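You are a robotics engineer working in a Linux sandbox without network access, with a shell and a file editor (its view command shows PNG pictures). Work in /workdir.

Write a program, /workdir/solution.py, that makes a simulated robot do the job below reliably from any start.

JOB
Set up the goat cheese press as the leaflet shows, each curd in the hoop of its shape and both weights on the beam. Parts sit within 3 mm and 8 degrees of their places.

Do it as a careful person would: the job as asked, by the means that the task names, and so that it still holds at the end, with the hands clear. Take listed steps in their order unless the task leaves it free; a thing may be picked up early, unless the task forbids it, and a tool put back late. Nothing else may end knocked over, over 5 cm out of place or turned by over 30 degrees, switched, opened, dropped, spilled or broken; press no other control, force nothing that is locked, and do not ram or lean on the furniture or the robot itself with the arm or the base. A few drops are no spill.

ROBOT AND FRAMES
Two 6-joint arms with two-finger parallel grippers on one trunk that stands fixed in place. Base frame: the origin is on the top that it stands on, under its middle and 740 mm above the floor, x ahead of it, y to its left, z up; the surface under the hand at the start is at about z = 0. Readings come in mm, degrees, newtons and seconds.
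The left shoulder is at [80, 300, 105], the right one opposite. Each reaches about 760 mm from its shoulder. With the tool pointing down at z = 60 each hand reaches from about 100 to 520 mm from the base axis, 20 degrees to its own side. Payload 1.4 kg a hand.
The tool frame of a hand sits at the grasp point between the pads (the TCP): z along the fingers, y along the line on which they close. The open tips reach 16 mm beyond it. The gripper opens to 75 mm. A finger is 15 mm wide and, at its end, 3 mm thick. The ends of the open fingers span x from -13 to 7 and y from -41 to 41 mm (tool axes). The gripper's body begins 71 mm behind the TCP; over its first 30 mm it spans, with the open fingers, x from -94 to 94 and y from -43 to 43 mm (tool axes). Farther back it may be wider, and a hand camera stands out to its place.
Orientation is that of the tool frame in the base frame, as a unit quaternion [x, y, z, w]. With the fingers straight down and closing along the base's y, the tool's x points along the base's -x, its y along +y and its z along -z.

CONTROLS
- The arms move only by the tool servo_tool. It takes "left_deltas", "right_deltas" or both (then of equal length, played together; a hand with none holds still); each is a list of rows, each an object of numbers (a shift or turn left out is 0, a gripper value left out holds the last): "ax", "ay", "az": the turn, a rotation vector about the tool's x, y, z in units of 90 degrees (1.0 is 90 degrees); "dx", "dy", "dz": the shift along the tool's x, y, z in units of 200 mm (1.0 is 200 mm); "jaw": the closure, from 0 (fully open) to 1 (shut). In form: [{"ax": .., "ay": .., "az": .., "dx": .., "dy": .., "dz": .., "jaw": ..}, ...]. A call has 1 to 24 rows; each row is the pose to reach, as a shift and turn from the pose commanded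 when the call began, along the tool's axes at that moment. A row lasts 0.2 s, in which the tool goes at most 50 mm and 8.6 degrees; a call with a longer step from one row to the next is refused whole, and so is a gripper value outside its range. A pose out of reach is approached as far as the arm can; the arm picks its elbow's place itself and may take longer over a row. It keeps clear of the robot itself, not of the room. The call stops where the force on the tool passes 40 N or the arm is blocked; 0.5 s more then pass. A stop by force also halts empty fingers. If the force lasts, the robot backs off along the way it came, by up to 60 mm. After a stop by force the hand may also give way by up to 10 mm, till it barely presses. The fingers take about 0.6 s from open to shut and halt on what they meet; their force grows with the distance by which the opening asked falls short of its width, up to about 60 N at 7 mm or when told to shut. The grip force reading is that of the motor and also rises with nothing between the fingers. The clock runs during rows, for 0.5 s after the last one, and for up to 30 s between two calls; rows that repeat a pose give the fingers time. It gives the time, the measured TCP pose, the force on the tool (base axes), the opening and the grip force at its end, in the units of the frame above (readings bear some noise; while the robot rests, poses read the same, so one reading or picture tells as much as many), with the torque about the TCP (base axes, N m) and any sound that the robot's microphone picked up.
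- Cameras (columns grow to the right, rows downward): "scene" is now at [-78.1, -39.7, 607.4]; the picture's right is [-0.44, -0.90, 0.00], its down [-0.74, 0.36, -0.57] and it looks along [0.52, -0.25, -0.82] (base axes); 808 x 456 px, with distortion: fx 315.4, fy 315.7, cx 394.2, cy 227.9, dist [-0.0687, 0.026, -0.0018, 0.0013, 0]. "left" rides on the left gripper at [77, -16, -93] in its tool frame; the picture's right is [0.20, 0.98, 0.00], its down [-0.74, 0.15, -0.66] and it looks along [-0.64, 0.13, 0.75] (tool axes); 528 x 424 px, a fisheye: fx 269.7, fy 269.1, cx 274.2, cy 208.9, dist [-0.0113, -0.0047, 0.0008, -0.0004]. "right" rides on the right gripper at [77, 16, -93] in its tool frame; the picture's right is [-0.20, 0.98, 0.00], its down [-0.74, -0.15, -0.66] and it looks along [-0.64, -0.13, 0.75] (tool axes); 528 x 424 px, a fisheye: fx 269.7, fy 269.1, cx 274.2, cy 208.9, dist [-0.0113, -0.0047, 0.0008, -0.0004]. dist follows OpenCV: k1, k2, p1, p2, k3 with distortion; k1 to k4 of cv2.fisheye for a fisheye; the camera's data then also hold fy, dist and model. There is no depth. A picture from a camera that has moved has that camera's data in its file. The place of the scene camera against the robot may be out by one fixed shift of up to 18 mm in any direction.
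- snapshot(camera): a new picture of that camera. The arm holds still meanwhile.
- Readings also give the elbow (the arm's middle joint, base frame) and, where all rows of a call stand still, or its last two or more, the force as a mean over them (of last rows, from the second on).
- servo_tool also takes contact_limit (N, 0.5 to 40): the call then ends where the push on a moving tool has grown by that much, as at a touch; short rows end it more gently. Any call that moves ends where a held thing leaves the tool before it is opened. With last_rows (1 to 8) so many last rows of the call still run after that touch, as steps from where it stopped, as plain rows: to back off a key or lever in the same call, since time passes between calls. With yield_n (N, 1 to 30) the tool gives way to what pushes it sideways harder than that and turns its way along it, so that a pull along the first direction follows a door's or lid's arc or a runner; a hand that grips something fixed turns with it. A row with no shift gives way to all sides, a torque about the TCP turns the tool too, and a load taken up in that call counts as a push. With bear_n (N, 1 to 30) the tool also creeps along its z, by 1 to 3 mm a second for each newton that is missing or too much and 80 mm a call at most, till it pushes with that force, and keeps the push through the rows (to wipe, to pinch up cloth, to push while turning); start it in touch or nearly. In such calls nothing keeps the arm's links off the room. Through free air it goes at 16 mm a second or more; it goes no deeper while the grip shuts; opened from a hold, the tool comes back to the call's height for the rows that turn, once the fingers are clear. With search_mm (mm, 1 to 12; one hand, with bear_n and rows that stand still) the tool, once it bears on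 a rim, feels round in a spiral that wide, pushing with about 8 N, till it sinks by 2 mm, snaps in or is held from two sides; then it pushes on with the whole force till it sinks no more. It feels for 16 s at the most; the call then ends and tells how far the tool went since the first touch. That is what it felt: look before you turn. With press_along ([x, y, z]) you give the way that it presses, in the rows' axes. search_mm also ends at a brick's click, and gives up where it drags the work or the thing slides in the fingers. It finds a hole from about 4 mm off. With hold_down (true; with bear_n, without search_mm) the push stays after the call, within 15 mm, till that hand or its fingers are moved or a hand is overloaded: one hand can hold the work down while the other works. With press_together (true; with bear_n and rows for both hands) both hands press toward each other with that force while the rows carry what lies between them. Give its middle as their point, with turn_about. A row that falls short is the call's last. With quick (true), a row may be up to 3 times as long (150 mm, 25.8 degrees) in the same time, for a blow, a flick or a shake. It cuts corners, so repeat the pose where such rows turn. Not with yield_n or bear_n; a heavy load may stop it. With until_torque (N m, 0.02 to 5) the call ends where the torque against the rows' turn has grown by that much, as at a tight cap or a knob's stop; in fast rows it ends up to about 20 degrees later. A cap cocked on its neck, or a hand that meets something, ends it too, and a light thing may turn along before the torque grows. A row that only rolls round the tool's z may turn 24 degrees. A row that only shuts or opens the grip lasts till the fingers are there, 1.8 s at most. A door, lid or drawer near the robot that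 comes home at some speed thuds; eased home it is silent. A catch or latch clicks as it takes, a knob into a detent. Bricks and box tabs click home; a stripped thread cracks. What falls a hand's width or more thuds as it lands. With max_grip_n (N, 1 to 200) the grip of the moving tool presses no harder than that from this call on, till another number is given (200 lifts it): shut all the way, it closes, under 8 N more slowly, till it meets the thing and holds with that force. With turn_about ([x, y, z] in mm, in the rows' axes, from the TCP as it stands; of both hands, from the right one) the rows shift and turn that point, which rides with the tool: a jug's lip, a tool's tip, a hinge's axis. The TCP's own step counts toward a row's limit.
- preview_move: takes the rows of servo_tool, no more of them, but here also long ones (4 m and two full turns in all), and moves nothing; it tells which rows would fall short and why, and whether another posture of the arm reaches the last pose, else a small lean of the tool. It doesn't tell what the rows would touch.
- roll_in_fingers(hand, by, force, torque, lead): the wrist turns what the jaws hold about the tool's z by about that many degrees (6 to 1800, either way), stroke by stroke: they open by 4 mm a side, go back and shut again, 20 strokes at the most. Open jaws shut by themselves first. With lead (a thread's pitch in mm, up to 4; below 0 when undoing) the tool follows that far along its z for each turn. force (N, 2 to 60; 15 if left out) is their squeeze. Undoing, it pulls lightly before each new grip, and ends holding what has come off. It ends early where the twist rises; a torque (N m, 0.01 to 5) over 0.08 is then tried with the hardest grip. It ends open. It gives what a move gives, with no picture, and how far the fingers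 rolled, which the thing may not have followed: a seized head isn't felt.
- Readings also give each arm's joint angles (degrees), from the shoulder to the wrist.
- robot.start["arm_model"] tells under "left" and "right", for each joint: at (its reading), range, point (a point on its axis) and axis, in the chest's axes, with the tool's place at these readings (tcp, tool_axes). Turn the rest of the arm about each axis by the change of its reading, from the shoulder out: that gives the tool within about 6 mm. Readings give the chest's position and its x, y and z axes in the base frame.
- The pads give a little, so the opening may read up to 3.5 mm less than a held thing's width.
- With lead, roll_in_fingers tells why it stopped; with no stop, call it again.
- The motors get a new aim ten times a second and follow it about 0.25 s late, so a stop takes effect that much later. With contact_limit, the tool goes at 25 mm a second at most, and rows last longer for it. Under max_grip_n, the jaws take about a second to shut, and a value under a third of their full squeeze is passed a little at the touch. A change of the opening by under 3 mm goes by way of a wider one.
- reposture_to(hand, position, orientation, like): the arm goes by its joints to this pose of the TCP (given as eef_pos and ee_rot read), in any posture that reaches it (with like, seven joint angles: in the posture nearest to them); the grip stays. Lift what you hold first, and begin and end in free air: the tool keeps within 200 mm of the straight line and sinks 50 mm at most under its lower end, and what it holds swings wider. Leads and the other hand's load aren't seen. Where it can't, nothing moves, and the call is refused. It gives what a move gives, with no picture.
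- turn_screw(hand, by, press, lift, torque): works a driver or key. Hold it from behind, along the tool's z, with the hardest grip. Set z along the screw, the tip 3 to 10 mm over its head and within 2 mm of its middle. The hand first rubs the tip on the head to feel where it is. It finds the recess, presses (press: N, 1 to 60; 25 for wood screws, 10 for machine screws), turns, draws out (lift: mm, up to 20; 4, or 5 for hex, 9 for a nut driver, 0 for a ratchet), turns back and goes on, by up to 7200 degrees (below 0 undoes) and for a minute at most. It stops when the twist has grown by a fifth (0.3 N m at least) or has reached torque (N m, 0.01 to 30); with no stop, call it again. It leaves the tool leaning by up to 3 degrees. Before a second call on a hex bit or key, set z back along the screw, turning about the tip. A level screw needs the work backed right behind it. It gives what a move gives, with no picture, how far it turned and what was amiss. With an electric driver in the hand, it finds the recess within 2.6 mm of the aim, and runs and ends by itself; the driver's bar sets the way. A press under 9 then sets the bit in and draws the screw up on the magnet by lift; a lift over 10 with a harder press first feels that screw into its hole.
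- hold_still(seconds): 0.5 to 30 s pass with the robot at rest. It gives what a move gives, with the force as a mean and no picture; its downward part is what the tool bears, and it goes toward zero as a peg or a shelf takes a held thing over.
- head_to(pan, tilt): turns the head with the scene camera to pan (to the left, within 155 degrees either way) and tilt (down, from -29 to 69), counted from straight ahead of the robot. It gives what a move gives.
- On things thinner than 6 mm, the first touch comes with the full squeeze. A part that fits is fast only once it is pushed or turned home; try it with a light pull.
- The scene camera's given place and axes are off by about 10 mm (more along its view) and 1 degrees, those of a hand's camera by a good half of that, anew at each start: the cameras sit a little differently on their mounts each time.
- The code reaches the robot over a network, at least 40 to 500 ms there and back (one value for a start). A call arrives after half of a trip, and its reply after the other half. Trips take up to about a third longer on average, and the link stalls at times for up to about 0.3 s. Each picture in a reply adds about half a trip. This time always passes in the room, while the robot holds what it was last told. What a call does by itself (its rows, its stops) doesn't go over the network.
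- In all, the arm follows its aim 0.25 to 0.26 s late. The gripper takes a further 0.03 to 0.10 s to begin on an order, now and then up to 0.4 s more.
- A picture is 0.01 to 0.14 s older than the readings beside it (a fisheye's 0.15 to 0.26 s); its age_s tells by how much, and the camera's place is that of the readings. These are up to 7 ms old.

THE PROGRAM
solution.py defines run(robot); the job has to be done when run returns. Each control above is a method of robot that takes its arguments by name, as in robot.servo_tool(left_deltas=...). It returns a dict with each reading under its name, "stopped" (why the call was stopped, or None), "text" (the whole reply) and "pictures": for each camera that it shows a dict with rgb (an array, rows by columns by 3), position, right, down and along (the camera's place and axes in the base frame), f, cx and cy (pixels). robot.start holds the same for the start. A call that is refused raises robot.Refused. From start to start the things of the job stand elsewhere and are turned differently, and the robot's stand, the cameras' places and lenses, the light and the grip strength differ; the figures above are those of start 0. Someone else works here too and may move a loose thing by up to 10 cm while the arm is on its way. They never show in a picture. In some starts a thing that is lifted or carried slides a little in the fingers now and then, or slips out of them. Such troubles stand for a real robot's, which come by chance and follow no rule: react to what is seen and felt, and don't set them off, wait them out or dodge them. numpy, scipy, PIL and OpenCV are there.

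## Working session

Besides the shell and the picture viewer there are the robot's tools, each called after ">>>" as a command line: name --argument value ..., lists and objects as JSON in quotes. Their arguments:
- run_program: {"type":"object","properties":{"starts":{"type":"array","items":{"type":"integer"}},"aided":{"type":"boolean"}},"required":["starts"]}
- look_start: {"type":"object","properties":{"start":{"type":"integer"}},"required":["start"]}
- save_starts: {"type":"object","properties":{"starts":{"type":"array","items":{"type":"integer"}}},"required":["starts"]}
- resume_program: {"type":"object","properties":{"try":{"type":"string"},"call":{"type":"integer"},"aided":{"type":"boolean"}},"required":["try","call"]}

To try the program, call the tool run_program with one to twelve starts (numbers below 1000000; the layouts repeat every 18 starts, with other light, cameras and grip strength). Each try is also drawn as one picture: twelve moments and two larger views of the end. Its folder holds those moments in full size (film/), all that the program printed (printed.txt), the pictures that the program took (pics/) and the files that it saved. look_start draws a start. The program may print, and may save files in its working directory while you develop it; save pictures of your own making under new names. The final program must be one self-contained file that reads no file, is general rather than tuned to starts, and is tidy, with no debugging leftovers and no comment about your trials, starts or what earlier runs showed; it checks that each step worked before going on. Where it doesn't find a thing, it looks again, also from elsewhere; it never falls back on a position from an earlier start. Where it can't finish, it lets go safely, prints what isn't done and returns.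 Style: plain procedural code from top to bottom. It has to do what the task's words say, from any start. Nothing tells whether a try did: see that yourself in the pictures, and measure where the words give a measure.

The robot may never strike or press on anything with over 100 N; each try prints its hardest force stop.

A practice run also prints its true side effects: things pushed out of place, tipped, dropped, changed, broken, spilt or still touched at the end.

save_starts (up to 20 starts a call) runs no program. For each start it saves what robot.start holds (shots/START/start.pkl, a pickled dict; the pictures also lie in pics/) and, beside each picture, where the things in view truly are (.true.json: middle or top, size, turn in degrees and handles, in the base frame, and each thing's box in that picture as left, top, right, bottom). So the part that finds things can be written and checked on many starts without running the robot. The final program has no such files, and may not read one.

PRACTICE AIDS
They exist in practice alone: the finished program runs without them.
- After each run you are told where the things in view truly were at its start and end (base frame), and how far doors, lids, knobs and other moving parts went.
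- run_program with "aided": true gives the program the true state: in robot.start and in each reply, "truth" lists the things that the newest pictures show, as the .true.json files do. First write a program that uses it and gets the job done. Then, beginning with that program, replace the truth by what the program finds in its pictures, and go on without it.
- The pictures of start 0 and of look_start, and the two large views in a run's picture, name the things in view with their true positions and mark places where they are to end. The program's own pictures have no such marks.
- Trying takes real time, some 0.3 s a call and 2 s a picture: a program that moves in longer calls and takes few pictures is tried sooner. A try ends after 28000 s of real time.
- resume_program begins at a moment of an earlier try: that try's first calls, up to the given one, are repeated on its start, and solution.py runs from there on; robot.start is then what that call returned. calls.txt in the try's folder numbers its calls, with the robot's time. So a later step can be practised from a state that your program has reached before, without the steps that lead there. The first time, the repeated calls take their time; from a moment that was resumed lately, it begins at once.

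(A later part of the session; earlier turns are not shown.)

```bash
cd /workdir/dev; sed -n 420,490p p2_see.py; cat p3_plan.py
```

```text
        best = np.maximum(best, score)
    peaks = (best > 0.13) & (best == cv2.dilate(best, np.ones((13, 13))))
    places, scores, yaws = CELLS[peaks], best[peaks], best_yaw[peaks]
    free = np.abs(ground_height(W, places, [name]) - floor) < 3
    camera = camera_pose(W)
    tops = np.c_[places, np.full(len(places), floor + model['top_face'][2])]
    free &= ~cast(bodies(W), tops, camera[:3, 3])[0] | (model['radius'] > 100)
    poses = [upright(*places[i], floor, yaws[i]) for i in np.argsort(-scores) if free[i]][:3]
    return poses + [T @ upright(0, 0, 0, np.pi) for T in poses if name == 'tray']


def standing_where_seen(W, name, seen_as, floor):
    """The upright pose on a floor that lies on the same line of sight as seen_as."""
    camera, half = camera_pose(W), MODELS[name]['top_face'][2]
    T = camera @ seen_as
    sight = T[:3, 3] + T[:3, 2] * half - camera[:3, 3]
    return upright(*(camera[:3, 3] + sight * (floor + half - camera[2, 3]) / sight[2])[:2], floor, yaw_of(T))


def floors_for(W, name):
    """The heights on which a part may stand: at first that of its store, later all round its last place."""
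    if name.endswith('curd') and not is_known(W, 'board'):
        return []
    if name not in W['poses']:
        return [BOARD_TOP, 0] if name.endswith('curd') else [0]
    places = CELLS[::3, ::3].reshape(-1, 2)
    places = places[np.linalg.norm(places - W['poses'][name][:2, 3], axis=1) < 110]
    heights, counts = np.unique(ground_height(W, places, [name]).round(), return_counts=True)
    return [0] if name in ('base', 'board') else sorted({0, *heights[counts > 12]})


def find_parts(W, view, names):
    """Looks all over the picture for parts whose places aren't known. The best matches are taken first."""
    view['table'] = table_colour(W, view)
    found = []
    for name in names if view['table'] is not None else []:
        radius = MODELS[name]['radius']
        window = (max(3, radius / 12), 3, np.clip(300 / radius, 1.5, 8) * DEG)
        least_support, least_share = (0.9, 0.4) if name == 'leaflet' else (SURE_FIT, 0.55)
        for floor in floors_for(W, name):
            for T in candidates(W, view, name, floor):
                for doubt in (FREE, LEANING) if name in W['dropped'] else (FREE,):
                    match = match_part(with_part(W, name, T, doubt), view, name, window)
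                    if convincing(match) and match['support'] > least_support and match['share'] > least_share:
                        merit = match['support'] - 0.04 * (doubt is LEANING)
                        found.append((merit, name, match['seen_as'], floor, doubt))
    for _, name, seen_as, floor, doubt in sorted(found, key=lambda entry: -entry[0]):
        T = standing_where_seen(W, name, seen_as, floor) if doubt is FREE else camera_pose(W) @ seen_as
        if not is_known(W, name) and ground_height(W, T[None, :2, 3])[0] < floor + 3:
            match = match_part(with_part(W, name, T, doubt), view, name, (1, 1, DEG))
            W = match['state'] if convincing(match) else W
    return W


def follow_parts(W, view):
    """Updates the state from all known parts in a picture. Gives it with each part's match."""
    counts = {name: len(visible_edges(W, view, name, pose_in_camera(W, name))['points'])
              for name in W['poses'] if is_known(W, name)}
    waiting, matches = sorted((name for name in counts if counts[name] > 20), key=counts.get, reverse=True), {}
    for _ in range(2):
        before = len(waiting)
        for name in list(waiting):
            matches[name] = match_part(W, view, name)
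            if convincing(matches[name]):
                W = matches[name]['state']
                waiting.remove(name)
        if len(waiting) == before:
            break
    return W, matches
from p2_see import *


# ---------------------------------------------------------------- room and reach

def hand_pose(position, heading, tilt):
    """The tool with level closing line, its camera side away from the heading and its fingers tilted to it."""
    heading, tilt = np.broadcast_arrays(heading, tilt)
    return pose(turn(heading[..., None] * UP) @ turn(tilt[..., None] * [0, -1, 0]) @ TOOL_DOWN, position)


def gaps_to_things(W, points, radii, but, steep):
    """Distances of balls from the table and the things on it. Height above a thing counts steep times."""
    steep = np.broadcast_to(steep, len(points))
    gaps = (points[:, 2] - radii) * steep
    for name, T in W['poses'].items():
        if name == W['held'] or name in but:
            continue
        model, local = MODELS[name], carry(inverse(T), points)
        near = np.flatnonzero((np.hypot(*local[:, :2].T) < model['radius'] + 45 + radii)
                              & (local[:, 2] < model['height'] + 45 + radii))
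        for solid in model['solids']:
            out = local[near] @ solid['planes'][:, :3].T + solid['planes'][:, 3] + 0.4
            side, over = out[:, :-2].max(1), out[:, -2:].max(1)
            if solid['hole'] is not None:
                side = np.maximum(side, 0.4 - (local[near] @ solid['hole'][:, :3].T + solid['hole'][:, 3]).max(1))
            gap = np.hypot(np.maximum(side, 0), np.maximum(over, 0)) + np.minimum(np.maximum(side, over), 0)
            gaps[near] = np.minimum(gaps[near], np.maximum(gap - radii[near], (over - radii[near]) * steep[near]))
    return gaps


def gaps_to_segment(points, a, b):
    along = np.clip(((points - a) * (b - a)).sum(-1) / ((b - a) ** 2).sum(-1), 0, 1)
    return np.linalg.norm(points - a - along[..., None] * (b - a), axis=-1)


def clearance(W, tools, opening, but=(), steep=1, load=None):
    """How far hand, arm and load keep from all things and from the robot, for each tool pose."""
    balls = gripper_balls(opening)
    hand = carry(tools, balls[:, :3])
    shoulder, elbow, joint, wrist = np.moveaxis(forward(W['arm'], joints_for(W['arm'], tools)[0])[1], 1, 0)
    own = np.minimum.reduce([gaps_to_segment(hand, W['arm']['foot'], W['arm']['foot'] + UP * 40) - 84,
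                             gaps_to_segment(hand, shoulder[:, None], elbow[:, None]) - 50,
                             np.hypot(hand[..., 0], hand[..., 1]) - 60]) - balls[:, 3]
    forearm = [joint + (elbow - joint) * k for k in (0, 0.2, 0.4, 0.6)]
    upper_arm = [shoulder + (elbow - shoulder) * k for k in (0.5, 0.7, 0.87, 1)]
    points = [hand, np.stack([wrist] + forearm + upper_arm, 1)]
    radii = [balls[:, 3], [36] * 5 + [55, 68, 78, 74]]
    if load is not None:
        points.append(carry(tools, load))
        radii.append(np.zeros(len(load)))
        own = np.hstack([own, gaps_to_segment(points[-1], W['arm']['foot'], W['arm']['foot'] + UP * 100) - 48])
    points, radii = np.concatenate(points, 1), np.tile(np.concatenate(radii), len(tools))
    gaps = gaps_to_things(W, points.reshape(-1, 3), radii, but, np.where(radii < 3.5, steep, 1)).reshape(len(tools), -1)
    return np.minimum(gaps.min(1), own.min(1))


def load_points(W):
    return carry(W['poses'][W['held']], MODELS[W['held']]['skin']) if W['held'] else None


def leaned_to_reach(W, tools, room=2.5 * DEG, pivot=np.zeros(3), axis=None):
    """Tool poses leaned outward as little as brings them within reach, and the leans (inf: no lean does).

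    They turn about a pivot in the tool frame, round the given axis or else square to the way out."""
    tools, leaned = tools.copy(), np.full(len(tools), np.inf)
    axes = np.cross(unit((tools[:, :3, 3] - W['arm']['foot']) * [1, 1, 0]), UP)
    axes = axes if axis is None else np.sign(axes @ axis)[:, None] * axis
    for leans in np.split(np.r_[0:10:0.5, 10:61] * DEG, [1, 26]):
        todo = np.flatnonzero(np.isinf(leaned))
        if len(todo):
            turns = turn((axes[todo, None] * leans[:, None]).reshape(-1, 3)).reshape(len(todo), -1, 3, 3)
            about = (tools[todo] @ pose(np.eye(3), pivot))[:, None]
            tries = pose(turns @ about[..., :3, :3], about[..., :3, 3]) @ pose(np.eye(3), -pivot)
            fits = joints_to_read(W, tries)[1] > np.broadcast_to(room, len(tools))[todo, None]
            tools[todo] = tries[np.arange(len(todo)), fits.argmax(1)]
            leaned[todo] = np.where(fits.any(1), leans[fits.argmax(1)], np.inf)
    return tools, leaned


# ---------------------------------------------------------------- ways

def polar(W, T):
    """A tool pose as radius, bearing and height round the arm's foot, and three angles from straight down."""
    x, y, _ = T[:3, 3] - W['arm']['foot']
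    bearing = np.arctan2(y, x)
    angles = Rotation.from_matrix(turn(-bearing * UP) @ T[:3, :3] @ TOOL_DOWN).as_euler('ZYX')
    return np.r_[np.hypot(x, y), bearing, T[2, 3], angles]


def from_polar(W, c):
    axes = turn(c[..., 1:2] * UP) @ Rotation.from_euler('ZYX', c[..., 3:]).as_matrix() @ TOOL_DOWN
    place = np.stack([c[..., 0] * np.cos(c[..., 1]), c[..., 0] * np.sin(c[..., 1]), c[..., 2]], -1)
    return pose(axes, place + W['arm']['foot'])


def leg_length(a, b):
    return np.linalg.norm((b - a) * [1, (a[0] + b[0]) / 2, 1, 130, 130, 130])


def try_way(W, keys, opening, margin):
    """The poses along a way through key points, and by how much their clearance beats the margin."""
    legs = [np.linspace(a, b, int(leg_length(a, b) / 12) + 2)[1:] for a, b in zip(keys, keys[1:])]
    tools = from_polar(W, np.vstack([keys[:1]] + legs))
    gone = np.r_[0, np.cumsum(np.linalg.norm(np.diff(tools[:, :3, 3], axis=0), axis=1))]
    rooms = joints_to_read(W, tools[[0, -1]])[1] - 1e-4
    rooms = np.minimum(rooms[0] + np.sqrt(gone) * 0.4 * DEG, rooms[1] + np.sqrt(gone[-1] - gone) * 0.4 * DEG)
    tools, leans = leaned_to_reach(W, tools, np.minimum(rooms, 2.5 * DEG))
    if np.isinf(leans).any():
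        return tools, -1e3
    gaps = clearance(W, tools, opening, load=load_points(W))
    needed = np.minimum(margin, np.minimum(gaps[0] + 0.15 * gone, gaps[-1] + 0.15 * (gone[-1] - gone)) - 1.5)
    return tools, (gaps - needed).min()


def lowered(W, tools, opening):
    """A way with a load, brought as far down as is free so that a slip does little harm, and its price."""
    feet = (tools @ W['poses'][W['held']])[:, 2, 3]
    lowest, waiting = feet.copy(), np.arange(1, len(tools) - 1)
    while len(waiting):
        lower = (np.ceil(lowest[waiting] / 8) - 1) * 8
        tries = lifted(tools[waiting], (lower - feet[waiting])[:, None])
        free = (clearance(W, tries, opening, load=load_points(W)) > 18) & (joints_to_read(W, tries)[1] > DEG)
        waiting = waiting[free]
        lowest[waiting] = lower[free]
    turns = np.linalg.norm(step_of(inverse(tools[:-1]) @ tools[1:])[:, 3:], axis=1)
    steps = np.hypot(np.linalg.norm(np.diff(tools[:, :2, 3], axis=0), axis=1), 130 * turns)
    apart = np.abs(np.subtract.outer(*[np.r_[0, np.cumsum(steps)]] * 2))
    widened = np.where(apart < 55, lowest, 0).max(1)
    bridged = np.where(apart < 45, widened, np.inf).min(1)
    heights = np.minimum((bridged - 1.5 * apart).max(1), feet)
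    lengths = np.hypot(steps, np.diff(heights))
    return lifted(tools, (heights - feet)[:, None])[np.r_[True, lengths > 0.01]], lengths @ np.maximum(heights[1:], 35)


def ways_over(W, a, up_a, up_b, b, height, goal):
    """Prices and key points of ways that rise from a to up_a, pass at a height and sink from up_b to b."""
    ways = [(0, [a, up_a, up_b, b])]
    for share in (0, 0.25, 0.5, 0.75, 1):
        for radius in (150, 190, 240, 300, 360, 420):
            via = np.r_[radius, a[1] + (b[1] - a[1]) * share, height, a[3:] + (b[3:] - a[3:]) * share]
            ways.append((40, [a, up_a, via, up_b, b]))
    for radius in (170, 300, 360, 420):
        ways.append((80, [a, up_a, *[np.r_[radius, c[1], height, c[3:]] for c in (a, b)], up_b, b]))
    for side in (-125, 125) if W['held'] else ():
        beside = polar(W, pose(goal[:3, :3], goal[:3, 3] + (goal @ W['poses'][W['held']])[:3, 1] * side))
        beside[2] = up_b[2]
        ways.append((-60, [a, up_a, beside, up_b, b]))
    return ways


def ways_between(W, a, b, goal):
    """Key points of ways from a to b, those first that are short, and low with a load or high without.

    Last come those on which the hand leans far out, which bends the arm and so raises its elbow."""
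    ways = [(0, [a, b])] if leg_length(a, b) < 70 else []
    low = min(a[2], b[2])
    for height in np.r_[low + np.array([20, 50, 75, 105]), 170, 195, 215] if W['held'] else (110, 150, 190, 215):
        ups = np.array([np.r_[c[:2], max(c[2], height), c[3:]] for c in (a, b)])
        leaned = [polar(W, T) for T in leaned_to_reach(W, from_polar(W, ups), 14 * DEG)[0]]
        for extra, (up_a, up_b) in [(0, ups), (1000, leaned)]:
            extra += 3 * height if W['held'] else -0.5 * height
            ways += [(price + extra, keys) for price, keys in ways_over(W, a, up_a, up_b, b, height, goal)]
    return [keys for _, keys in sorted(ways, key=lambda way: way[0] + sum(map(leg_length, way[1], way[1][1:])))]


def plan_way(W, goal, opening):
    """Tool poses along a free way, or along the least tight one. None if there is none."""
    margin = 13 if W['held'] else 18
    free, tight = [], (None, 6 - margin)
    for keys in ways_between(W, polar(W, tool_pose(W)), polar(W, goal), goal):
        tools, spare = try_way(W, keys, opening, margin)
        if spare < 0:
            tight = max(tight, (tools, spare), key=lambda way: way[1])
        elif not W['held'] or len(keys) == 2:
            return tools
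        else:
            free.append(lowered(W, tools, opening))
            if len(free) == 8:
                break
    return min(free, key=lambda way: way[1])[0] if free else tight[0]


def viewpoint(W, point, nearest=165):
    """A free tool pose, little turned from the present one, from which the camera looks steeply down on a point."""
    choices = np.arange(-180, 180, 20), (-15, 0, 15), nearest + np.arange(0, 180, 25)
    swing, tilt, distance = np.array(np.meshgrid(*choices)).reshape(3, -1)
    tools = hand_pose(np.zeros(3), yaw_of(tool_pose(W) @ pose(TOOL_DOWN, np.zeros(3))) + swing * DEG, tilt * DEG)
    seen = carry(W['mount'], np.outer(distance, unit(np.array([0, -0.4, 1]))))
    tools[:, :3, 3] = point - np.einsum('nij,nj->ni', tools[:, :3, :3], seen)
    costs = np.abs(swing) / 40 + distance / 30 + tilt / 12 + 99 * (joints_to_read(W, tools)[1] < 3 * DEG)
    best = np.argsort(costs)[:120]
    return tools[best[(costs[best] + np.maximum(22 - clearance(W, tools[best], W['opening']), 0)).argmin()]]


# ---------------------------------------------------------------- grasps

# For each kind of part: how high over its foot the fingertips end, the squeeze in N, the gap
# on each side of it on the way in and on letting go, and how far it goes down into its seat while held.
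GRIPS = {'tray': (6.5, 200, 7, 3.5, 8), 'plate': (7.6, 30, 7, 3.5, 4.5), 'hoop': (28.0, 20, 7, 3.5, 8),
         'curd': (14.0, 14, 8, 3.5, 12), 'follower': (19.0, 30, 9, 4, 12), 'beam': (2.8, 200, 8, 5, 41),
         'weight': (6.0, 200, 8, 4, 24)}
FINGERTIPS = np.array([(7, 0, 16.5), (-5, 0, 16)])
HOVER = 36.0


def kind_of(name):
    return name.split()[-1]


def holds_of(name):
    """Ways to hold a part: (place along its y, heading, width, height of the fingertips, drawback)."""
    kind, low = kind_of(name), GRIPS[kind_of(name)][0]
    around = np.arange(24) * 15 * DEG
    if kind == 'tray':
        return [(y, heading, 4, low, 0) for y in (-48.3, 48.3) for heading in (0, np.pi)]
    if kind == 'beam':
        return [(0, heading, 48, low, 0) for heading in (0, np.pi)]
    if kind in ('weight', 'follower'):
        return [(0, heading, 54.7 if kind == 'weight' else 21.8, low, 0) for heading in around]
    a, b = np.array(SHAPES[name.split()[0]][:2]) - {'plate': 3.8, 'hoop': 0, 'curd': 4.4}[kind]
    if not name.startswith('oval'):
        return [(0, heading, 2 * a, low, 0) for heading in (around if name.startswith('round') else around[::6])]
    holds = []
    for heading in around[::6]:
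        for skew in (0, -18 * DEG, 18 * DEG):
            width = 2 * np.hypot(a * np.sin(heading + skew), b * np.cos(heading + skew))
            drawback = 7 * (skew != 0) + 3 * (width > 55) + 6 * (width > 65)
            holds.append((0, heading + skew, round(width, 1), low, drawback))
    return holds


def grasps_of(name):
    """Tool poses in a part's frame with the fingers round it, the widths between them and their drawbacks."""
    y, heading, width, low, drawback, tilt = np.array(
        [(*hold, tilt) for hold in holds_of(name) for tilt in range(-20, 51, 5)]).T
    tools = hand_pose(np.zeros(3), heading, tilt * DEG)
    tools[:, :3, 3] = -np.einsum('nij,nj->ni', tools[:, :3, :3], np.c_[0.5 + tilt / 30, 0 * tilt, 12 + 0 * tilt])
    tools[:, 1, 3] += y
    tools[:, 2, 3] += low - carry(tools, FINGERTIPS)[..., 2].min(1)
    return tools, width, drawback + 0.11 * np.abs(tilt)


def backed_off(tools, height):
    """Tool poses drawn back along the fingers till they have risen by height."""
    return pose(tools[..., :3, :3], tools[..., :3, 3] + tools[..., :3, 2] * height / tools[..., 2, 2:3])


def lifted(tools, height):
    return pose(tools[..., :3, :3], tools[..., :3, 3] + UP * height)


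def ease(W, name, stages, opening):
    """How easy it is for the hand to pass through stages of poses; below 0 it can't.

    Poses like those at which something went wrong count less."""
    rounded = stages[0].reshape(-1, 16).round(2) + 0.0
    _, first, index = np.unique(rounded, axis=0, return_index=True, return_inverse=True)
    stages = [tools[first] for tools in stages]
    room = np.min([joints_to_read(W, tools)[1] for tools in stages], axis=0) / DEG
    scores, fit = np.full(len(room), -99.0), np.flatnonzero(room > 1)
    if len(fit):
        gap = np.min([clearance(W, tools[fit], opening, [name], 4) for tools in stages], axis=0)
        twist = np.abs(joints_for(W['arm'], stages[0][fit])[0][:, 5]) / DEG
        merit = 6 * np.log(np.clip(gap, 1, 16)) + 3 * np.log(np.minimum(room[fit], 8)) + (120 - twist) / 80
        for failed in W['failed']:
            off = step_of(inverse(failed) @ stages[0][fit])
            alike = (np.linalg.norm(off[:, :3], axis=1) < 20) & (np.linalg.norm(off[:, 3:], axis=1) < 18 * DEG)
            merit *= np.where(alike, 0.6, 1)
        scores[fit] = np.where(gap > 1.5, merit, gap - 50)
    return scores[index.ravel()]


def ease_of_setting(W, name, tools, clear, width):
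    """How easy it is to set a part down with the tool at these poses, coming from clear above."""
    highest = lifted(tools, (clear + 6) if kind_of(name) != 'beam' else 8)
    opening = min(width + 2 * GRIPS[kind_of(name)][3], 75)
    return ease(W, name, [tools, (tools + highest) / 2, highest, backed_off(tools, 15)], opening)


def choose_grasp(W, name, goals, clear):
    """The best grasp (in the part's frame) and its width for bringing a part to one of some poses, or None."""
    tools, widths, drawbacks = grasps_of(name)
    scores = -drawbacks
    for width in np.unique(widths):
        same = np.flatnonzero(widths == width)
        picks = W['poses'][name] @ tools[same]
        stages = [picks, backed_off(picks, 18), backed_off(picks, HOVER), lifted(picks, 4)]
        taking = ease(W, name, stages, min(width + 2 * GRIPS[kind_of(name)][2], 75))
        scores[same] += np.where(taking > 0, taking, -1e3)
        same = same[taking > 0]
        if len(same):
            places = (goals[None] @ tools[same, None]).reshape(-1, 4, 4)
            setting = ease_of_setting(W, name, places, clear, width).reshape(len(same), -1).max(1)
            scores[same] += np.where(setting > 0, 1.5 * setting, -1e3)
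    best = scores.argmax()
    return (tools[best], widths[best]) if scores[best] > -100 else None


def turned_alike(name, T):
    """All poses in which a part looks as it does at T."""
    period = MODELS[name]['symmetry'] or 15 * DEG
    return T @ pose(turn(np.outer(np.arange(0, 2 * np.pi - 1e-3, period), UP)), np.zeros(3))
```

```bash
cd /workdir/dev; cat p4_job.py
```

```text
from p3_plan import *


# ---------------------------------------------------------------- moving and looking

def read_pose(reply, hand='right'):
    return pose(Rotation.from_quat(reply[hand + '_ee_rot']).as_matrix(), reply[hand + '_eef_pos'])


def note_reading(W, reading):
    """Takes in a new reading. The play in the joints is forgotten as the arm moves."""
    moved = step_of(inverse(W['reading']) @ reading)
    keep = np.exp(-np.linalg.norm(moved[:3]) / 60 - np.linalg.norm(moved[3:]) / (15 * DEG) - 0.05)
    W['cov'][PLAY, :] *= keep
    W['cov'][:, PLAY] *= keep
    W.update(shaken(W, PLAY, PLAY_SPREAD * (1 + 2 * W['load']) * np.sqrt(1 - keep ** 2)),
             play=W['play'] * keep, reading=reading)


def row_to(start, goal):
    step = step_of(inverse(start) @ goal) / np.repeat([200, 90 * DEG], 3)
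    return dict(zip(('dx', 'dy', 'dz', 'ax', 'ay', 'az'), step.tolist()))


def servo(W, rows, **options):
    """One call of the right arm. Gives why it was stopped, if it was."""
    try:
        reply = W['robot'].servo_tool(right_deltas=rows, **options)
    except W['robot'].Refused as refusal:
        return str(refusal)
    note_reading(W, read_pose(reply))
    W['opening'], W['force'] = reply['right_opening'], np.array(reply['right_force'])
    return reply['stopped']


def set_jaws(W, opening, squeeze=200):
    return servo(W, [{'jaw': float(np.clip(1 - opening / 75, 0, 1))}] * 2, max_grip_n=squeeze)


def drive(W, tools, paces, **options):
    """Moves through true tool poses from the present one on, at so many mm a row. Gives why it was stopped."""
    q = joints_to_read(W, tools)[0]
    q[0] = joints_for(W['arm'], W['reading'])[0]
    readings = forward(W['arm'], q)[0]
    steps = step_of(inverse(readings[:-1]) @ readings[1:])
    lengths = np.maximum(np.linalg.norm(steps[:, :3], axis=1), np.linalg.norm(steps[:, 3:], axis=1) * 5.5 / DEG)
    gone = np.cumsum(lengths) - lengths / 2
    paces = np.minimum(np.broadcast_to(paces, len(q))[1:], 7 + 0.7 * np.minimum(gone, lengths.sum() - gone))
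    times = np.r_[0, np.cumsum(lengths / paces + 1e-6)]
    ticks = np.linspace(0, times[-1], int(np.ceil(times[-1])) + 1)[1:]
    goals = forward(W['arm'], np.stack([np.interp(np.r_[ticks, ticks[-1]], times, joint) for joint in q.T], -1))[0]
    start = readings[0]
    for some in np.array_split(goals, (len(goals) - 1) // 24 + 1):
        stopped, start = servo(W, [row_to(start, goal) for goal in some], **options), some[-1]
        if stopped or np.linalg.norm((W['reading'] - start)[:3, 3]) > 20:
            return stopped or 'fell short'
    return None


def glide(W, goal, pace=10, **options):
    """Moves in a straight line, leaning only where the arm's reach asks for it."""
    start = tool_pose(W)
    step = step_of(inverse(start) @ goal)
    shares = np.linspace(0, 1, int(np.linalg.norm(step[:3]) / 6) + 2)
    return drive(W, leaned_to_reach(W, start @ nudge(shares[:, None] * step), 0.9 * DEG)[0], pace, **options)


def miss(W, goal):
    """How far the tool is from a pose, in mm at a finger's length."""
    step = step_of(inverse(goal) @ tool_pose(W))
    return max(np.linalg.norm(step[:3]), np.linalg.norm(step[3:]) * 60)


def settle(W, goal, within=0.6):
    """Glides to a pose and makes up for what the soft joints leave of the way, more gently once they overshoot."""
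    gain, last = 1.0, np.zeros(6)
    for _ in range(4):
        if miss(W, goal) < within:
            break
        step = step_of(inverse(tool_pose(W)) @ goal)
        gain *= 0.6 if step[:3] @ last[:3] < -0.3 * last[:3] @ last[:3] else 1
        stopped, last = glide(W, tool_pose(W) @ nudge(gain * step)), step
        if stopped:
            return stopped
    return None


def travel(W, goal):
    """Goes to a pose by a free way. Gives what kept it from that, if anything."""
    for _ in range(2):
        tools = plan_way(W, goal, W['opening'])
        if tools is None:
            return 'no free way'
        gaps = clearance(W, tools, W['opening'], load=load_points(W))
        ways = unit(np.diff(tools[:, :3, 3], axis=0))
        bends = np.r_[0, np.linalg.norm(np.diff(ways, axis=0), axis=1), 0]
        bends = np.convolve(np.minimum(bends, 1), [0.3, 0.7, 1, 0.7, 0.3])[2:-2]
        paces = np.clip(gaps * 1.1, 12, 26) if W['held'] else np.clip(gaps * 1.6, 12, 34)
        stopped = drive(W, tools, paces / (1 + 1.5 * np.minimum(bends, 1)))
        if stopped != 'fell short':
            break
    return stopped


def take_view(W):
    view = view_of(W['robot'].snapshot(camera='right')['pictures']['right'])
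    note_reading(W, view['given'] @ inverse(W['given mount']))
    return view


def check_tray_ends(W, view):
    """Only its rings tell the tray's ends apart, so each picture adds its vote on which way round it lies."""
    both = [match_part(with_part(W, 'tray', W['poses']['tray'] @ upright(0, 0, 0, yaw), LEANING / 20), view, 'tray')
            for yaw in (0, np.pi)]
    if None not in both:
        W['tray votes'] += both[0]['support'] - both[1]['support']
        if W['tray votes'] < 0:
            W.update({**both[1]['state'], 'tray votes': -W['tray votes']})


def seek_parts(W, view):
    """Seeks missing parts, first where they were and then all over the picture. Gives those that it finds."""
    wanted = [name for name in NAMES if not is_known(W, name)]
    old = W['poses']
    for name in set(wanted) & set(old) - W['dropped']:
        match = match_part(with_part(W, name, old[name], spread([3, 3, 0.5], [0.5, 0.5, 3])), view, name)
        if convincing(match) and match['support'] > SURE_FIT and match['share'] > 0.4:
            W.update(match['state'])
    for _ in range(2):
        left = [name for name in wanted if not is_known(W, name)]
        W.update(find_parts(W, view, left) if left else {})
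        if not any(is_known(W, name) for name in left):
            break
    found = {name for name in wanted if is_known(W, name)}
    if 'tray' in found:
        W['tray votes'] = 0.0
    if 'base' in found and 'base' in old:
        shift = nearest_alike('base', W['poses']['base'], old['base']) @ inverse(old['base'])
        for name in W['seated']:
            W.update(with_part(W, name, shift @ old[name], spread([2, 2, 0.3], [0.3, 0.3, 2])))
    return found


def match_anew(W, view, name, match):
    """Gives a part that didn't fit more freedom. Tells whether it is matched now."""
    if name == W['held']:
        looser = slid(W, 5, 7)
    elif name in W['seated']:
        looser = shaken(W, SLOTS[name], spread([1.5, 1.5, 2], 3))
    else:
        looser = shaken(W, SLOTS[name], spread([6, 6, 0], [0, 0, 8]))
    again = match_part(looser, view, name)
    if convincing(again) and (again['support'] > SURE_FIT or again['support'] > match['support'] + 0.15):
        W.update(again['state'])
        return True
    # Half of a held curd's edges may be too faint to show. It is enough that no other pose fits better.
    if name == W['held'] and kind_of(name) == 'curd' and again is not None:
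        match = match_part(W, view, name)
        if match is not None and match['support'] > max(0.48, again['support'] - 0.08) and match['surprise'] < 10:
            W.update(match['state'])
            return True
    return False


def look(W):
    """Takes a picture, brings all that it shows up to date and seeks the parts that are missing.

    Gives the names of the parts that were matched."""
    view = take_view(W)
    state, matches = follow_parts(W, view)
    standing = [convincing(match) for name, match in matches.items() if match and name != W['held']]
    if sum(standing) < len(standing) / 2:
        other = follow_parts(shaken(W, PLAY, spread(4, 1.2)), view)
        if sum(map(convincing, other[1].values())) > sum(map(convincing, matches.values())) + 1:
            state, matches = other
    W.update(state)
    matched = {name for name, match in matches.items() if convincing(match)}
    for name, match in matches.items():
        if name in matched or match is None or name == 'leaflet':
            continue
        steep = unit(camera_pose(W)[:3, 3] - part_pose(W, name)[:3, 3])[2] > 0.5
        if match_anew(W, view, name, match):
            matched.add(name)
        elif match['support'] < 0.5 and match['share'] > 0.55 and steep and name not in W['seated'] | {W['held']}:
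            W['missing'] = W['missing'] | {name}
    matched |= seek_parts(W, view)
    if 'tray' in matched - W['seated'] - {W['held']}:
        check_tray_ends(W, view)
    return matched


# Where the hand stands to look over the table: radius, bearing, height and its heading from straight out.
LOOKOUTS = [(300, 0, 205, 0), (290, 42, 205, 0), (210, 62, 195, -20), (200, 20, 195, 75), (200, -20, 195, -75),
            (210, -62, 195, 20), (330, -48, 205, 0), (380, -20, 205, 20), (380, 35, 205, -20), (300, 70, 205, -60),
            (300, -70, 205, 60), (180, 0, 190, 0)]


def lookout(W, place):
    radius, bearing, height, heading = place
    tools = from_polar(W, np.array([[radius, bearing * DEG, height, heading * DEG, 0, 0]]))
    return leaned_to_reach(W, tools, 5 * DEG)[0][0]


def search(W, names):
    """Looks from place to place till all the named parts are found. Tells whether they are."""
    places = LOOKOUTS
    if len(names) == 1 and names[0] in W['poses']:
        places = sorted(places, key=lambda place: np.linalg.norm(
            carry(lookout(W, place), np.array([[-60, 0, 160]]))[0, :2] - W['poses'][names[0]][:2, 3]))
    for place in places:
        if all(is_known(W, name) for name in names):
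            break
        if not travel(W, lookout(W, place)):
            look(W)
    return all(is_known(W, name) for name in names)


def start_up(robot):
    """Parks the left arm, finds how the camera sits on the right hand and raises that hand."""
    start = robot.start
    view = view_of(start['pictures']['right'])
    deviations = np.r_[CAL_SPREAD, PLAY_SPREAD, np.zeros(6 * len(NAMES))]
    W = dict(robot=robot, arm=read_arm(start), reading=read_pose(start), opening=start['right_opening'],
             cal=CAL_MEAN, play=np.zeros(6), cov=np.diag(deviations ** 2), load=0.0,
             poses={}, missing=set(), dropped=set(), seated=set(), failed=[], held=None)
    W['tray votes'] = 0.0
    W['given mount'] = inverse(W['reading']) @ view['given']
    W['mount'], support = fit_mount(W, view)

    left = read_pose(start, 'left')
    step = step_of(inverse(left) @ hand_pose(np.array([340, 320, 240]), 0.0, 25 * DEG))
    count = int(max(np.linalg.norm(step[:3]) / 25, np.linalg.norm(step[3:]) / (5 * DEG))) + 1
    robot.servo_tool(left_deltas=[row_to(np.eye(4), nudge(step * (i + 1) / count)) for i in range(count)])

    here = polar(W, tool_pose(W))
    glide(W, lookout(W, (here[0], here[1] / DEG, 205, here[3] / DEG)), 20)
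    mount, other = fit_mount(W, take_view(W))
    W['mount'] = mount if other > support else W['mount']
    return W


# ---------------------------------------------------------------- the seats

PLATE_TOP, HOOP_FOOT, HOOP_HEIGHT, CURD_HEIGHT, FOLLOWER_HEIGHT = 15.0, 7.0, 50.0, 30.0, 40.0
STACK = {'plate': 0.0, 'hoop': HOOP_FOOT, 'curd': PLATE_TOP, 'follower': PLATE_TOP + CURD_HEIGHT}
BEAM_FOOT = SLAB_TOP + TRAY_FLOOR + STACK['follower'] + FOLLOWER_HEIGHT


def nearest_alike(name, goal, T):
    """Of the poses that look like goal, the one that is turned least from T."""
    period = MODELS[name]['symmetry']
    twist = yaw_of(T) - yaw_of(goal)
    return goal @ upright(0, 0, 0, twist - wrap(twist, period) if period else twist)


def level(T):
    return upright(*T[:3, 3], yaw_of(T))


def seat_of(W, name):
    """The pose in which a part belongs: in the part that holds it, as near its place on the base as that allows."""
    kind, base = kind_of(name), level(W['poses']['base'])
    tray = base @ upright(0, 0, SLAB_TOP, 0 if base[1, 0] < 0 else np.pi)
    if kind == 'tray':
        return tray
    if kind == 'beam':
        return base @ upright(0, 0, BEAM_FOOT)
    if kind == 'weight':
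        beam = level(W['poses']['beam'])
        return beam @ upright(PEG_PLACE * np.sign(beam[1, 0]) * (1 if name.startswith('first') else -1), 0, 16)
    shape, period = name.split()[0], MODELS[name]['symmetry']
    ring = upright(RING_PLACES[shape], 0, TRAY_FLOOR + STACK[kind])
    place = nearest_alike('base', tray, W['poses']['tray']) @ ring
    if kind == 'plate':
        holder = W['poses']['tray'] @ ring
    else:
        holder = W['poses'][shape + (' plate' if kind == 'hoop' else ' hoop')]
    off = (place[:2, 3] - holder[:2, 3]) / 2
    off *= min(1, (0.4 if kind == 'plate' else 0.7) / (np.linalg.norm(off) + 1e-9))
    twist = wrap(yaw_of(holder) - yaw_of(place), period) if period else 0
    return upright(*(holder[:2, 3] + off), place[2, 3], yaw_of(place) + twist)


def seat_error(W, name):
    """How far a part is from its seat: sideways and in height (mm), in tilt and in turn (degrees)."""
    T, seat, period = part_pose(W, name), seat_of(W, name), MODELS[name]['symmetry']
    return np.array([np.linalg.norm(T[:2, 3] - seat[:2, 3]), T[2, 3] - seat[2, 3], tilt_of(T) / DEG,
                     wrap(yaw_of(T) - yaw_of(seat), period) / DEG if period else 0])


def is_seated(W, name):
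    limits = {'plate': (2.2, 2.2, 3.5, 6.5), 'curd': (3.2, 3.5, 7, 8)}.get(kind_of(name), (2.8, 2.2, 3, 6.5))
    return (np.abs(seat_error(W, name)) < limits).all()


def letting_go_pose(W, name, in_hand):
    """The seat; for a curd raised as far as the fingertips need to stay clear of the hoop's rim."""
    if kind_of(name) != 'curd':
        return seat_of(W, name)
    rim = HOOP_FOOT + HOOP_HEIGHT + 3 - STACK['curd']
    return raised(seat_of(W, name), rim - carry(inverse(in_hand), FINGERTIPS)[:, 2].min())


def seat_goals(W, name, in_hand=None):
    """All poses in which a part may be let go over its seat."""
    in_hand = inverse(grasps_of(name)[0][4]) if in_hand is None else in_hand
    goal = letting_go_pose(W, name, in_hand)
    return turned_alike(name, goal)


def resting_goals(W, name):
    """Free places within easy reach where a part can be put down to be taken up anew."""
    here, radius = part_pose(W, name)[:2, 3], MODELS[name]['radius']
    spots = []
    if kind_of(name) == 'curd' and is_known(W, 'board'):
        spots = carry(W['poses']['board'], np.array([(x, 0, BOARD_TOP) for x in (-80, 0, 80)]))
        gaps = gaps_to_things(W, spots + UP * 15, np.zeros(3), [name, 'board'], 9)
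        spots = list(spots[(gaps > radius + 20) & (np.linalg.norm(spots[:, :2] - here, axis=1) > 40)])
    table = W['arm']['foot'] + [(r * np.cos(a), r * np.sin(a), 0)
                                for r in range(170, 440, 30) for a in np.arange(-72, 66, 6) * DEG]
    table = table[gaps_to_things(W, table + UP * 12, np.zeros(len(table)), [name], 99) > min(radius + 14, 44)]
    spots += list(table[np.argsort(np.linalg.norm(table[:, :2] - here, axis=1))][:24:3])
    goals = np.array([upright(*spot, yaw) for spot in spots for yaw in np.arange(12) * 30 * DEG] + [W['origin']])
    skin = carry(goals, MODELS[name]['skin'][::2] + UP * 6).reshape(-1, 3)
    from_arm = np.hypot(*(skin - W['arm']['foot']).T[:2]) - 70
    gaps = np.minimum(gaps_to_things(W, skin, np.zeros(len(skin)), [name], 9), from_arm)
    return goals[np.r_[gaps.reshape(len(goals), -1).min(1)[:-1] > 8, True]]


# ---------------------------------------------------------------- taking and setting down

def release(W, gap, floor, deviations):
    """Opens the fingers a little; the part that they held now stands by itself on a floor."""
    name = W['held']
    T = part_pose(W, name)
    W.update(with_part(W, name, upright(*T[:2, 3], floor, yaw_of(T)), deviations), held=None, load=0.0)
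    set_jaws(W, W['width'] + 2 * gap)


def lose(W):
    """The part has left the fingers and has to be found again."""
    name = W['held']
    release(W, 5, 0, FREE)
    W['missing'], W['dropped'] = W['missing'] | {name}, W['dropped'] | {name}


def still_held(W):
    return W['opening'] > max(W['width'] - max(2.5, W['width'] / 4), 1)


def hover_over(W, name):
    """Brings the open fingers over a part. Gives the grasp in the part's frame and its width, or None.

    The part has to show where it is taken to be, from there or else from above."""
    gap, depth = GRIPS[kind_of(name)][2::2]
    seen = False
    for _ in range(4):
        W['origin'] = planned = W['poses'][name]
        chosen = choose_grasp(W, name, seat_goals(W, name), depth) or choose_grasp(W, name, resting_goals(W, name), 0)
        if chosen is None:
            return None
        if abs(W['opening'] - min(chosen[1] + 2 * gap, 75)) > 2:
            set_jaws(W, chosen[1] + 2 * gap)
        stopped = travel(W, backed_off(planned @ chosen[0], HOVER))
        if stopped:
            W['failed'].append(planned @ chosen[0])
        seen |= name in look(W)
        if not is_known(W, name):
            return None
        if not seen and not stopped:
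            seen = look_down_on(W, name)
            if not seen:
                return None
            continue
        moved = step_of(inverse(planned) @ W['poses'][name])
        if MODELS[name]['symmetry'] == 0:
            W['poses'][name], moved[5] = W['poses'][name] @ upright(0, 0, 0, -moved[5]), 0
        if not stopped and np.linalg.norm(moved[:3]) < 9 and np.linalg.norm(moved[3:]) < 6 * DEG:
            return chosen
    return None


def close_on(W, name, grasp, width):
    """Goes down round a part and shuts the fingers. Tells whether they hold it as planned.

    A plate is held by its boss: the fingers close in part above its flange and then come down on it."""
    squeeze, above = GRIPS[kind_of(name)][1], 3 * (kind_of(name) == 'plate')
    settle(W, backed_off(W['poses'][name] @ grasp, HOVER), 2.5)
    planned = W['poses'][name] @ grasp
    if glide(W, backed_off(planned, 3 + above), contact_limit=18):
        return False
    look(W)
    goal = W['poses'][name] @ grasp
    if not is_known(W, name) or miss(W, goal) > 12 + above:
        return False
    if settle(W, lifted(goal, above), 0.7) or miss(W, lifted(goal, above)) > 3:
        return False
    if above:
        set_jaws(W, width + 4)
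        glide(W, goal)
    in_hand = inverse(tool_pose(W)) @ W['poses'][name]
    opening = W['opening']
    set_jaws(W, 0, squeeze)
    if not max(width - 5, 1) < W['opening'] < width + 3:
        set_jaws(W, opening)
        W.update(shaken(W, SLOTS[name], spread([3, 3, 0], [0, 0, 6])))
        return False
    in_hand[1, 3] = inverse(grasp)[1, 3]
    W.update(with_part(W, name, in_hand, spread(0.3, [0.5, 0.5, 2])), held=name, load=MODELS[name]['mass'],
             width=W['opening'])
    W.update(slid(W, 1.2, 2))
    return True


def pick_up(W, name):
    """Takes a part and lifts it a little. Tells whether it is in the hand."""
    chosen = hover_over(W, name)
    if chosen is None:
        return False
    if not close_on(W, name, *chosen):
        W['failed'].append(W['poses'][name] @ chosen[0])
        withdraw(W)
        return False
    W['dropped'] = W['dropped'] - {name}
    on_press = part_pose(W, name)[2, 3] > SLAB_TOP - 3
    glide(W, lifted(tool_pose(W), GRIPS[kind_of(name)][4] + 8) if on_press else backed_off(tool_pose(W), 14))
    look(W)
    return True


def tool_for(W, goal):
    """The tool pose that gives the held part a pose, leaned a little where that is out of reach."""
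    in_hand = W['poses'][W['held']]
    axis = goal[:3, 0] if W['held'] == 'beam' else None
    return leaned_to_reach(W, (goal @ inverse(in_hand))[None], 1.0 * DEG, in_hand[:3, 3], axis)[0][0]


def over_seat(W, name, planned, height):
    return raised(nearest_alike(name, letting_go_pose(W, name, W['poses'][name]), planned), height)


def line_up(W, name, planned, height):
    """Looks and corrects till the held part hangs right over its seat. Tells whether both were seen so."""
    W.update(slid(W, 1, 2))
    seen = set()
    for turns_left in range(5, -1, -1):
        seen |= look(W)
        near_enough = 1.2 - 0.12 * turns_left
        goal = over_seat(W, name, planned, height)
        off = part_pose(W, name)[:3, 3] - goal[:3, 3]
        aside, away = np.hypot(*off[:2]), miss(W, tool_for(W, goal))
        if (aside < near_enough and away < 2.5 * near_enough) or not turns_left:
            break
        if not still_held(W) or away > 45 or clearance(W, tool_for(W, goal)[None], W['opening'])[0] < -3:
            return False
        if aside > 5:
            settle(W, tool_for(W, raised(goal, max(off[2], 7))), 2)
        settle(W, tool_for(W, goal), 0.4)
    return aside < 2 and away < 5 and name in seen and bool(seen & (W['seated'] | {'base'}))


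def set_in_seat(W, name):
    """Carries the held part to its seat, lowers it and lets go. Tells whether it came to that."""
    gap, depth = GRIPS[kind_of(name)][3:]
    goals = seat_goals(W, name, W['poses'][name])
    scores = ease_of_setting(W, name, goals @ inverse(W['poses'][name]), depth, W['width'])
    planned = goals[scores.argmax()]
    if scores.max() < 0:
        return False
    arrived = not travel(W, tool_for(W, raised(planned, depth + 10)))
    for _ in range(3 * arrived):
        if not line_up(W, name, planned, depth + 3):
            break
        heights = np.linspace(depth + 3, -1, int(depth / 4) + 2)
        drive(W, np.array([tool_for(W, over_seat(W, name, planned, h)) for h in heights]), 5, contact_limit=18)
        W.update(shaken(W, PLAY, spread(1.5, 0.5)))
        look(W)
        if not still_held(W):
            break
        if part_pose(W, name)[2, 3] - over_seat(W, name, planned, 0)[2, 3] < 2.4:
            release(W, gap, seat_of(W, name)[2, 3], spread([1.2, 1.2, 0.3], [0.4, 0.4, 2]))
            return True
        glide(W, tool_for(W, over_seat(W, name, planned, depth + 8)))
    if still_held(W):
        W['failed'].append(planned @ inverse(W['poses'][name]))
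    return False


def set_aside(W, name):
    """Puts the held part down on a free place, or where it is if there is no way to one."""
    goals = resting_goals(W, name)
    scores = ease_of_setting(W, name, goals @ inverse(W['poses'][name]), 8, W['width'])
    scores -= np.linalg.norm(goals[:, :2, 3] - W['arm']['foot'][:2], axis=1) / 60
    for goal in goals[np.argsort(-scores)[:12:2]]:
        if not still_held(W) or not travel(W, tool_for(W, raised(goal, 16))):
            break
    else:
        goal = level(part_pose(W, name))
        goal[2, 3] = ground_height(W, goal[None, :2, 3])[0]
    look(W)
    if still_held(W):
        glide(W, tool_for(W, raised(goal, -0.5)), 5, contact_limit=18)
        release(W, GRIPS[kind_of(name)][2], goal[2, 3], FREE * [0.04, 0.04, 1, 1, 1, 0.2])


def withdraw(W):
    """Draws the open fingers back from a part."""
    tool = tool_pose(W)
    ways = [np.array([move(tool, height) for height in (10, 20, 30, 42)]) for move in (backed_off, lifted)]
    goal = max(ways, key=lambda way: clearance(W, leaned_to_reach(W, way)[0], W['opening'])[1:].min())[-1]
    if glide(W, goal, 12):
        glide(W, goal, 8)


def look_down_on(W, name, nearest=165):
    """Takes a picture from over a part. Tells whether the part is matched in it."""
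    travel(W, viewpoint(W, carry(W['poses'][name], UP[None] * MODELS[name]['height'])[0], nearest))
    return name in look(W)


def inspect(W, name):
    """Looks at a part that should be in its seat, if need be twice, and tells whether it is."""
    W['seated'].add(name)
    seen = False
    for nearest in (165, 215):
        if look_down_on(W, name, nearest):
            seen = True
            if is_seated(W, name):
                return True
        W.update(shaken(W, SLOTS[name], spread([1.5, 1.5, 1.5], 2)))
    W['seated'].remove(name)
    if not seen:
        W['missing'], W['dropped'] = W['missing'] | {name}, W['dropped'] | {name}
    return False


def uncovered(W):
    """The seated parts on which no other one sits."""
    seated = [name for name in STEPS if name in W['seated']]
    if 'beam' in seated:
        return [name for name in seated if kind_of(name) in ('beam', 'weight')]
    tops = {name.split()[0]: name for name in seated if name != 'tray'}
    return list(tops.values()) or seated


def put_in_place(W, name):
    """One try at bringing a part to its seat. Tells whether it is there."""
    if not search(W, [name]) or not search(W, ['base']):
        return False
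    if is_seated(W, name) and inspect(W, name):
        return True
    if not is_known(W, name):
        return False
    if not pick_up(W, name):
        if is_known(W, name) and not look_down_on(W, name):
            W['missing'] = W['missing'] | {name}
        return False
    placed = still_held(W) and set_in_seat(W, name)
    if W['held'] and still_held(W):
        set_aside(W, name)
    slipped = W['held'] is not None
    if slipped:
        lose(W)
    withdraw(W)
    if placed and inspect(W, name):
        return True
    look(W)
    if slipped and np.linalg.norm((W['poses'][name] - W['poses']['base'])[:2, 3]) < 200:
        for other in uncovered(W):
            inspect(W, other)
    return False


STEPS = (['tray'] + [f'{shape} {kind}' for kind in STACK for shape in ('square', 'round', 'oval')]
         + ['beam', 'first weight', 'second weight'])
TRIES = 7


def run(robot):
    W = start_up(robot)
    search(W, NAMES)
    tried, left = [], STEPS
    while left and tried.count(left[0]) < TRIES:
        tried.append(left[0])
        if put_in_place(W, left[0]) and len(left) == 1:
            for name in uncovered(W):
                if not is_seated(W, name):
                    inspect(W, name)
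        left = [name for name in STEPS if name not in W['seated']]
    travel(W, lookout(W, LOOKOUTS[1]))
    if left:
        print('Not done:', ', '.join(left))
```

```bash
cd /workdir/dev; cat t_search.py; cat t_board.py; cat rep.sh; cat stub.py; nproc; ls ../runs | sed 's/_start.*//' | sort | uniq -c
```

```text
"""replays the opening search of stored runs"""
from t_plan import *
import p4_job as J
for d in sorted(glob.glob(sys.argv[1])):
    txt=open(d+'/dbg.txt').read(); n=txt[:txt.index('put_in_place')].count(' L'); W=None; when={}; truth={}
    for i in range(1,n+1):
        L=pickle.load(open(f'{d}/look_{i:03d}.pkl','rb')); W=W or L['pre']; W.setdefault('failed',[])
        class R:
            def snapshot(s,camera): return {'pictures':{'right':L['pic']}}
        W['robot']=R(); J.look(W); truth.update({(t['name'],tuple(t['centre'])):t for t in L['truth']})
        for k in NAMES:
            if is_known(W,k): when.setdefault(k,i)
        if all(is_known(W,k) for k in NAMES): break
    es={k:err(W,k,list(truth.values())) for k in W['poses'] if k not in('leaflet','board')}; es={k:e for k,e in es.items() if e is not None}
    A=np.array([[[1,0,-W['poses'][k][1,3]],[0,1,W['poses'][k][0,3]]] for k in es]).reshape(-1,3); b=np.array([e[:2] for e in es.values()]).ravel(); x=np.linalg.lstsq(A,b,rcond=None)[0]; r=np.hypot(*(b-A@x).reshape(-1,2).T)
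    off=np.round(carry(inverse(W['poses']['board']),np.array([W['poses'][k][:3,3] for k in W['poses'] if 'curd' in k]).reshape(-1,3))[:,0]) if 'board' in W['poses'] else ''
    print(d[8:],f'{i}/{n} board@',when.get('board'),'unknown',[k for k in NAMES if not is_known(W,k)],'worst',short(list(es)[r.argmax()]),r.max().round(1),off,flush=True)
from t_plan import *
import p4_job as J
ims=[]
for d,show in (('012_start7',(1,5,6,7)),('012_start0',(5,6))):
    W=None
    for i in range(1,max(show)+1):
        L=pickle.load(open(f'../runs/{d}/look_{i:03d}.pkl','rb')); W=W or L['pre']; W.setdefault('failed',[])
        class R:
            def snapshot(s,camera): return {'pictures':{'right':L['pic']}}
        W['robot']=R(); J.look(W); v=view_of(L['pic'])
        if 'board' in W['poses']:
            m=match_part(W,v,'board'); print(d,i,is_known(W,'board'),W['poses']['board'][:2,3].round(),m and (round(m['support'],2),round(m['share'],2)),np.sqrt(np.diag(W['cov'])[SLOTS['board']])[:2].round(1))
            if i in show: ims.append(overlay(W,v,L['pic'],1.0,[k for k in W['poses'] if k=='board' or 'curd' in k]))
sheet(ims,3,'a')
#!/bin/bash
# rep.sh batch : troubles of each run
for d in /workdir/runs/$1_start*; do echo "== $(basename $d)"; grep -hE "^set_aside [a-z]|^lose  |^(close_on|line_up|inspect) -> False|STOP|REACH|^travel -> [^N]|thud|Traceback|est False|put_in_place -> False" $d/dbg.txt | sed -e 's/(right hand)//; s/; the commanded.*//; s/F \[[^]]*\]//' | cut -c1-150 | head -${2:-12}; done
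import os; os.environ['OMP_NUM_THREADS']='1'; os.environ['OPENBLAS_NUM_THREADS']='1'
import sys; sys.path.insert(0,'/workdir/dev')
import dbg
def run(robot):
    dbg.G['cheat']=False
    dbg.guarded(dbg.J.run,robot)
2
      1 002
      1 003
      1 004
      3 005
      2 006
      3 007
      4 008
      1 009
      1 010
      6 011
      6 012
      6 013
      1 014
      6 015
     12 017
```

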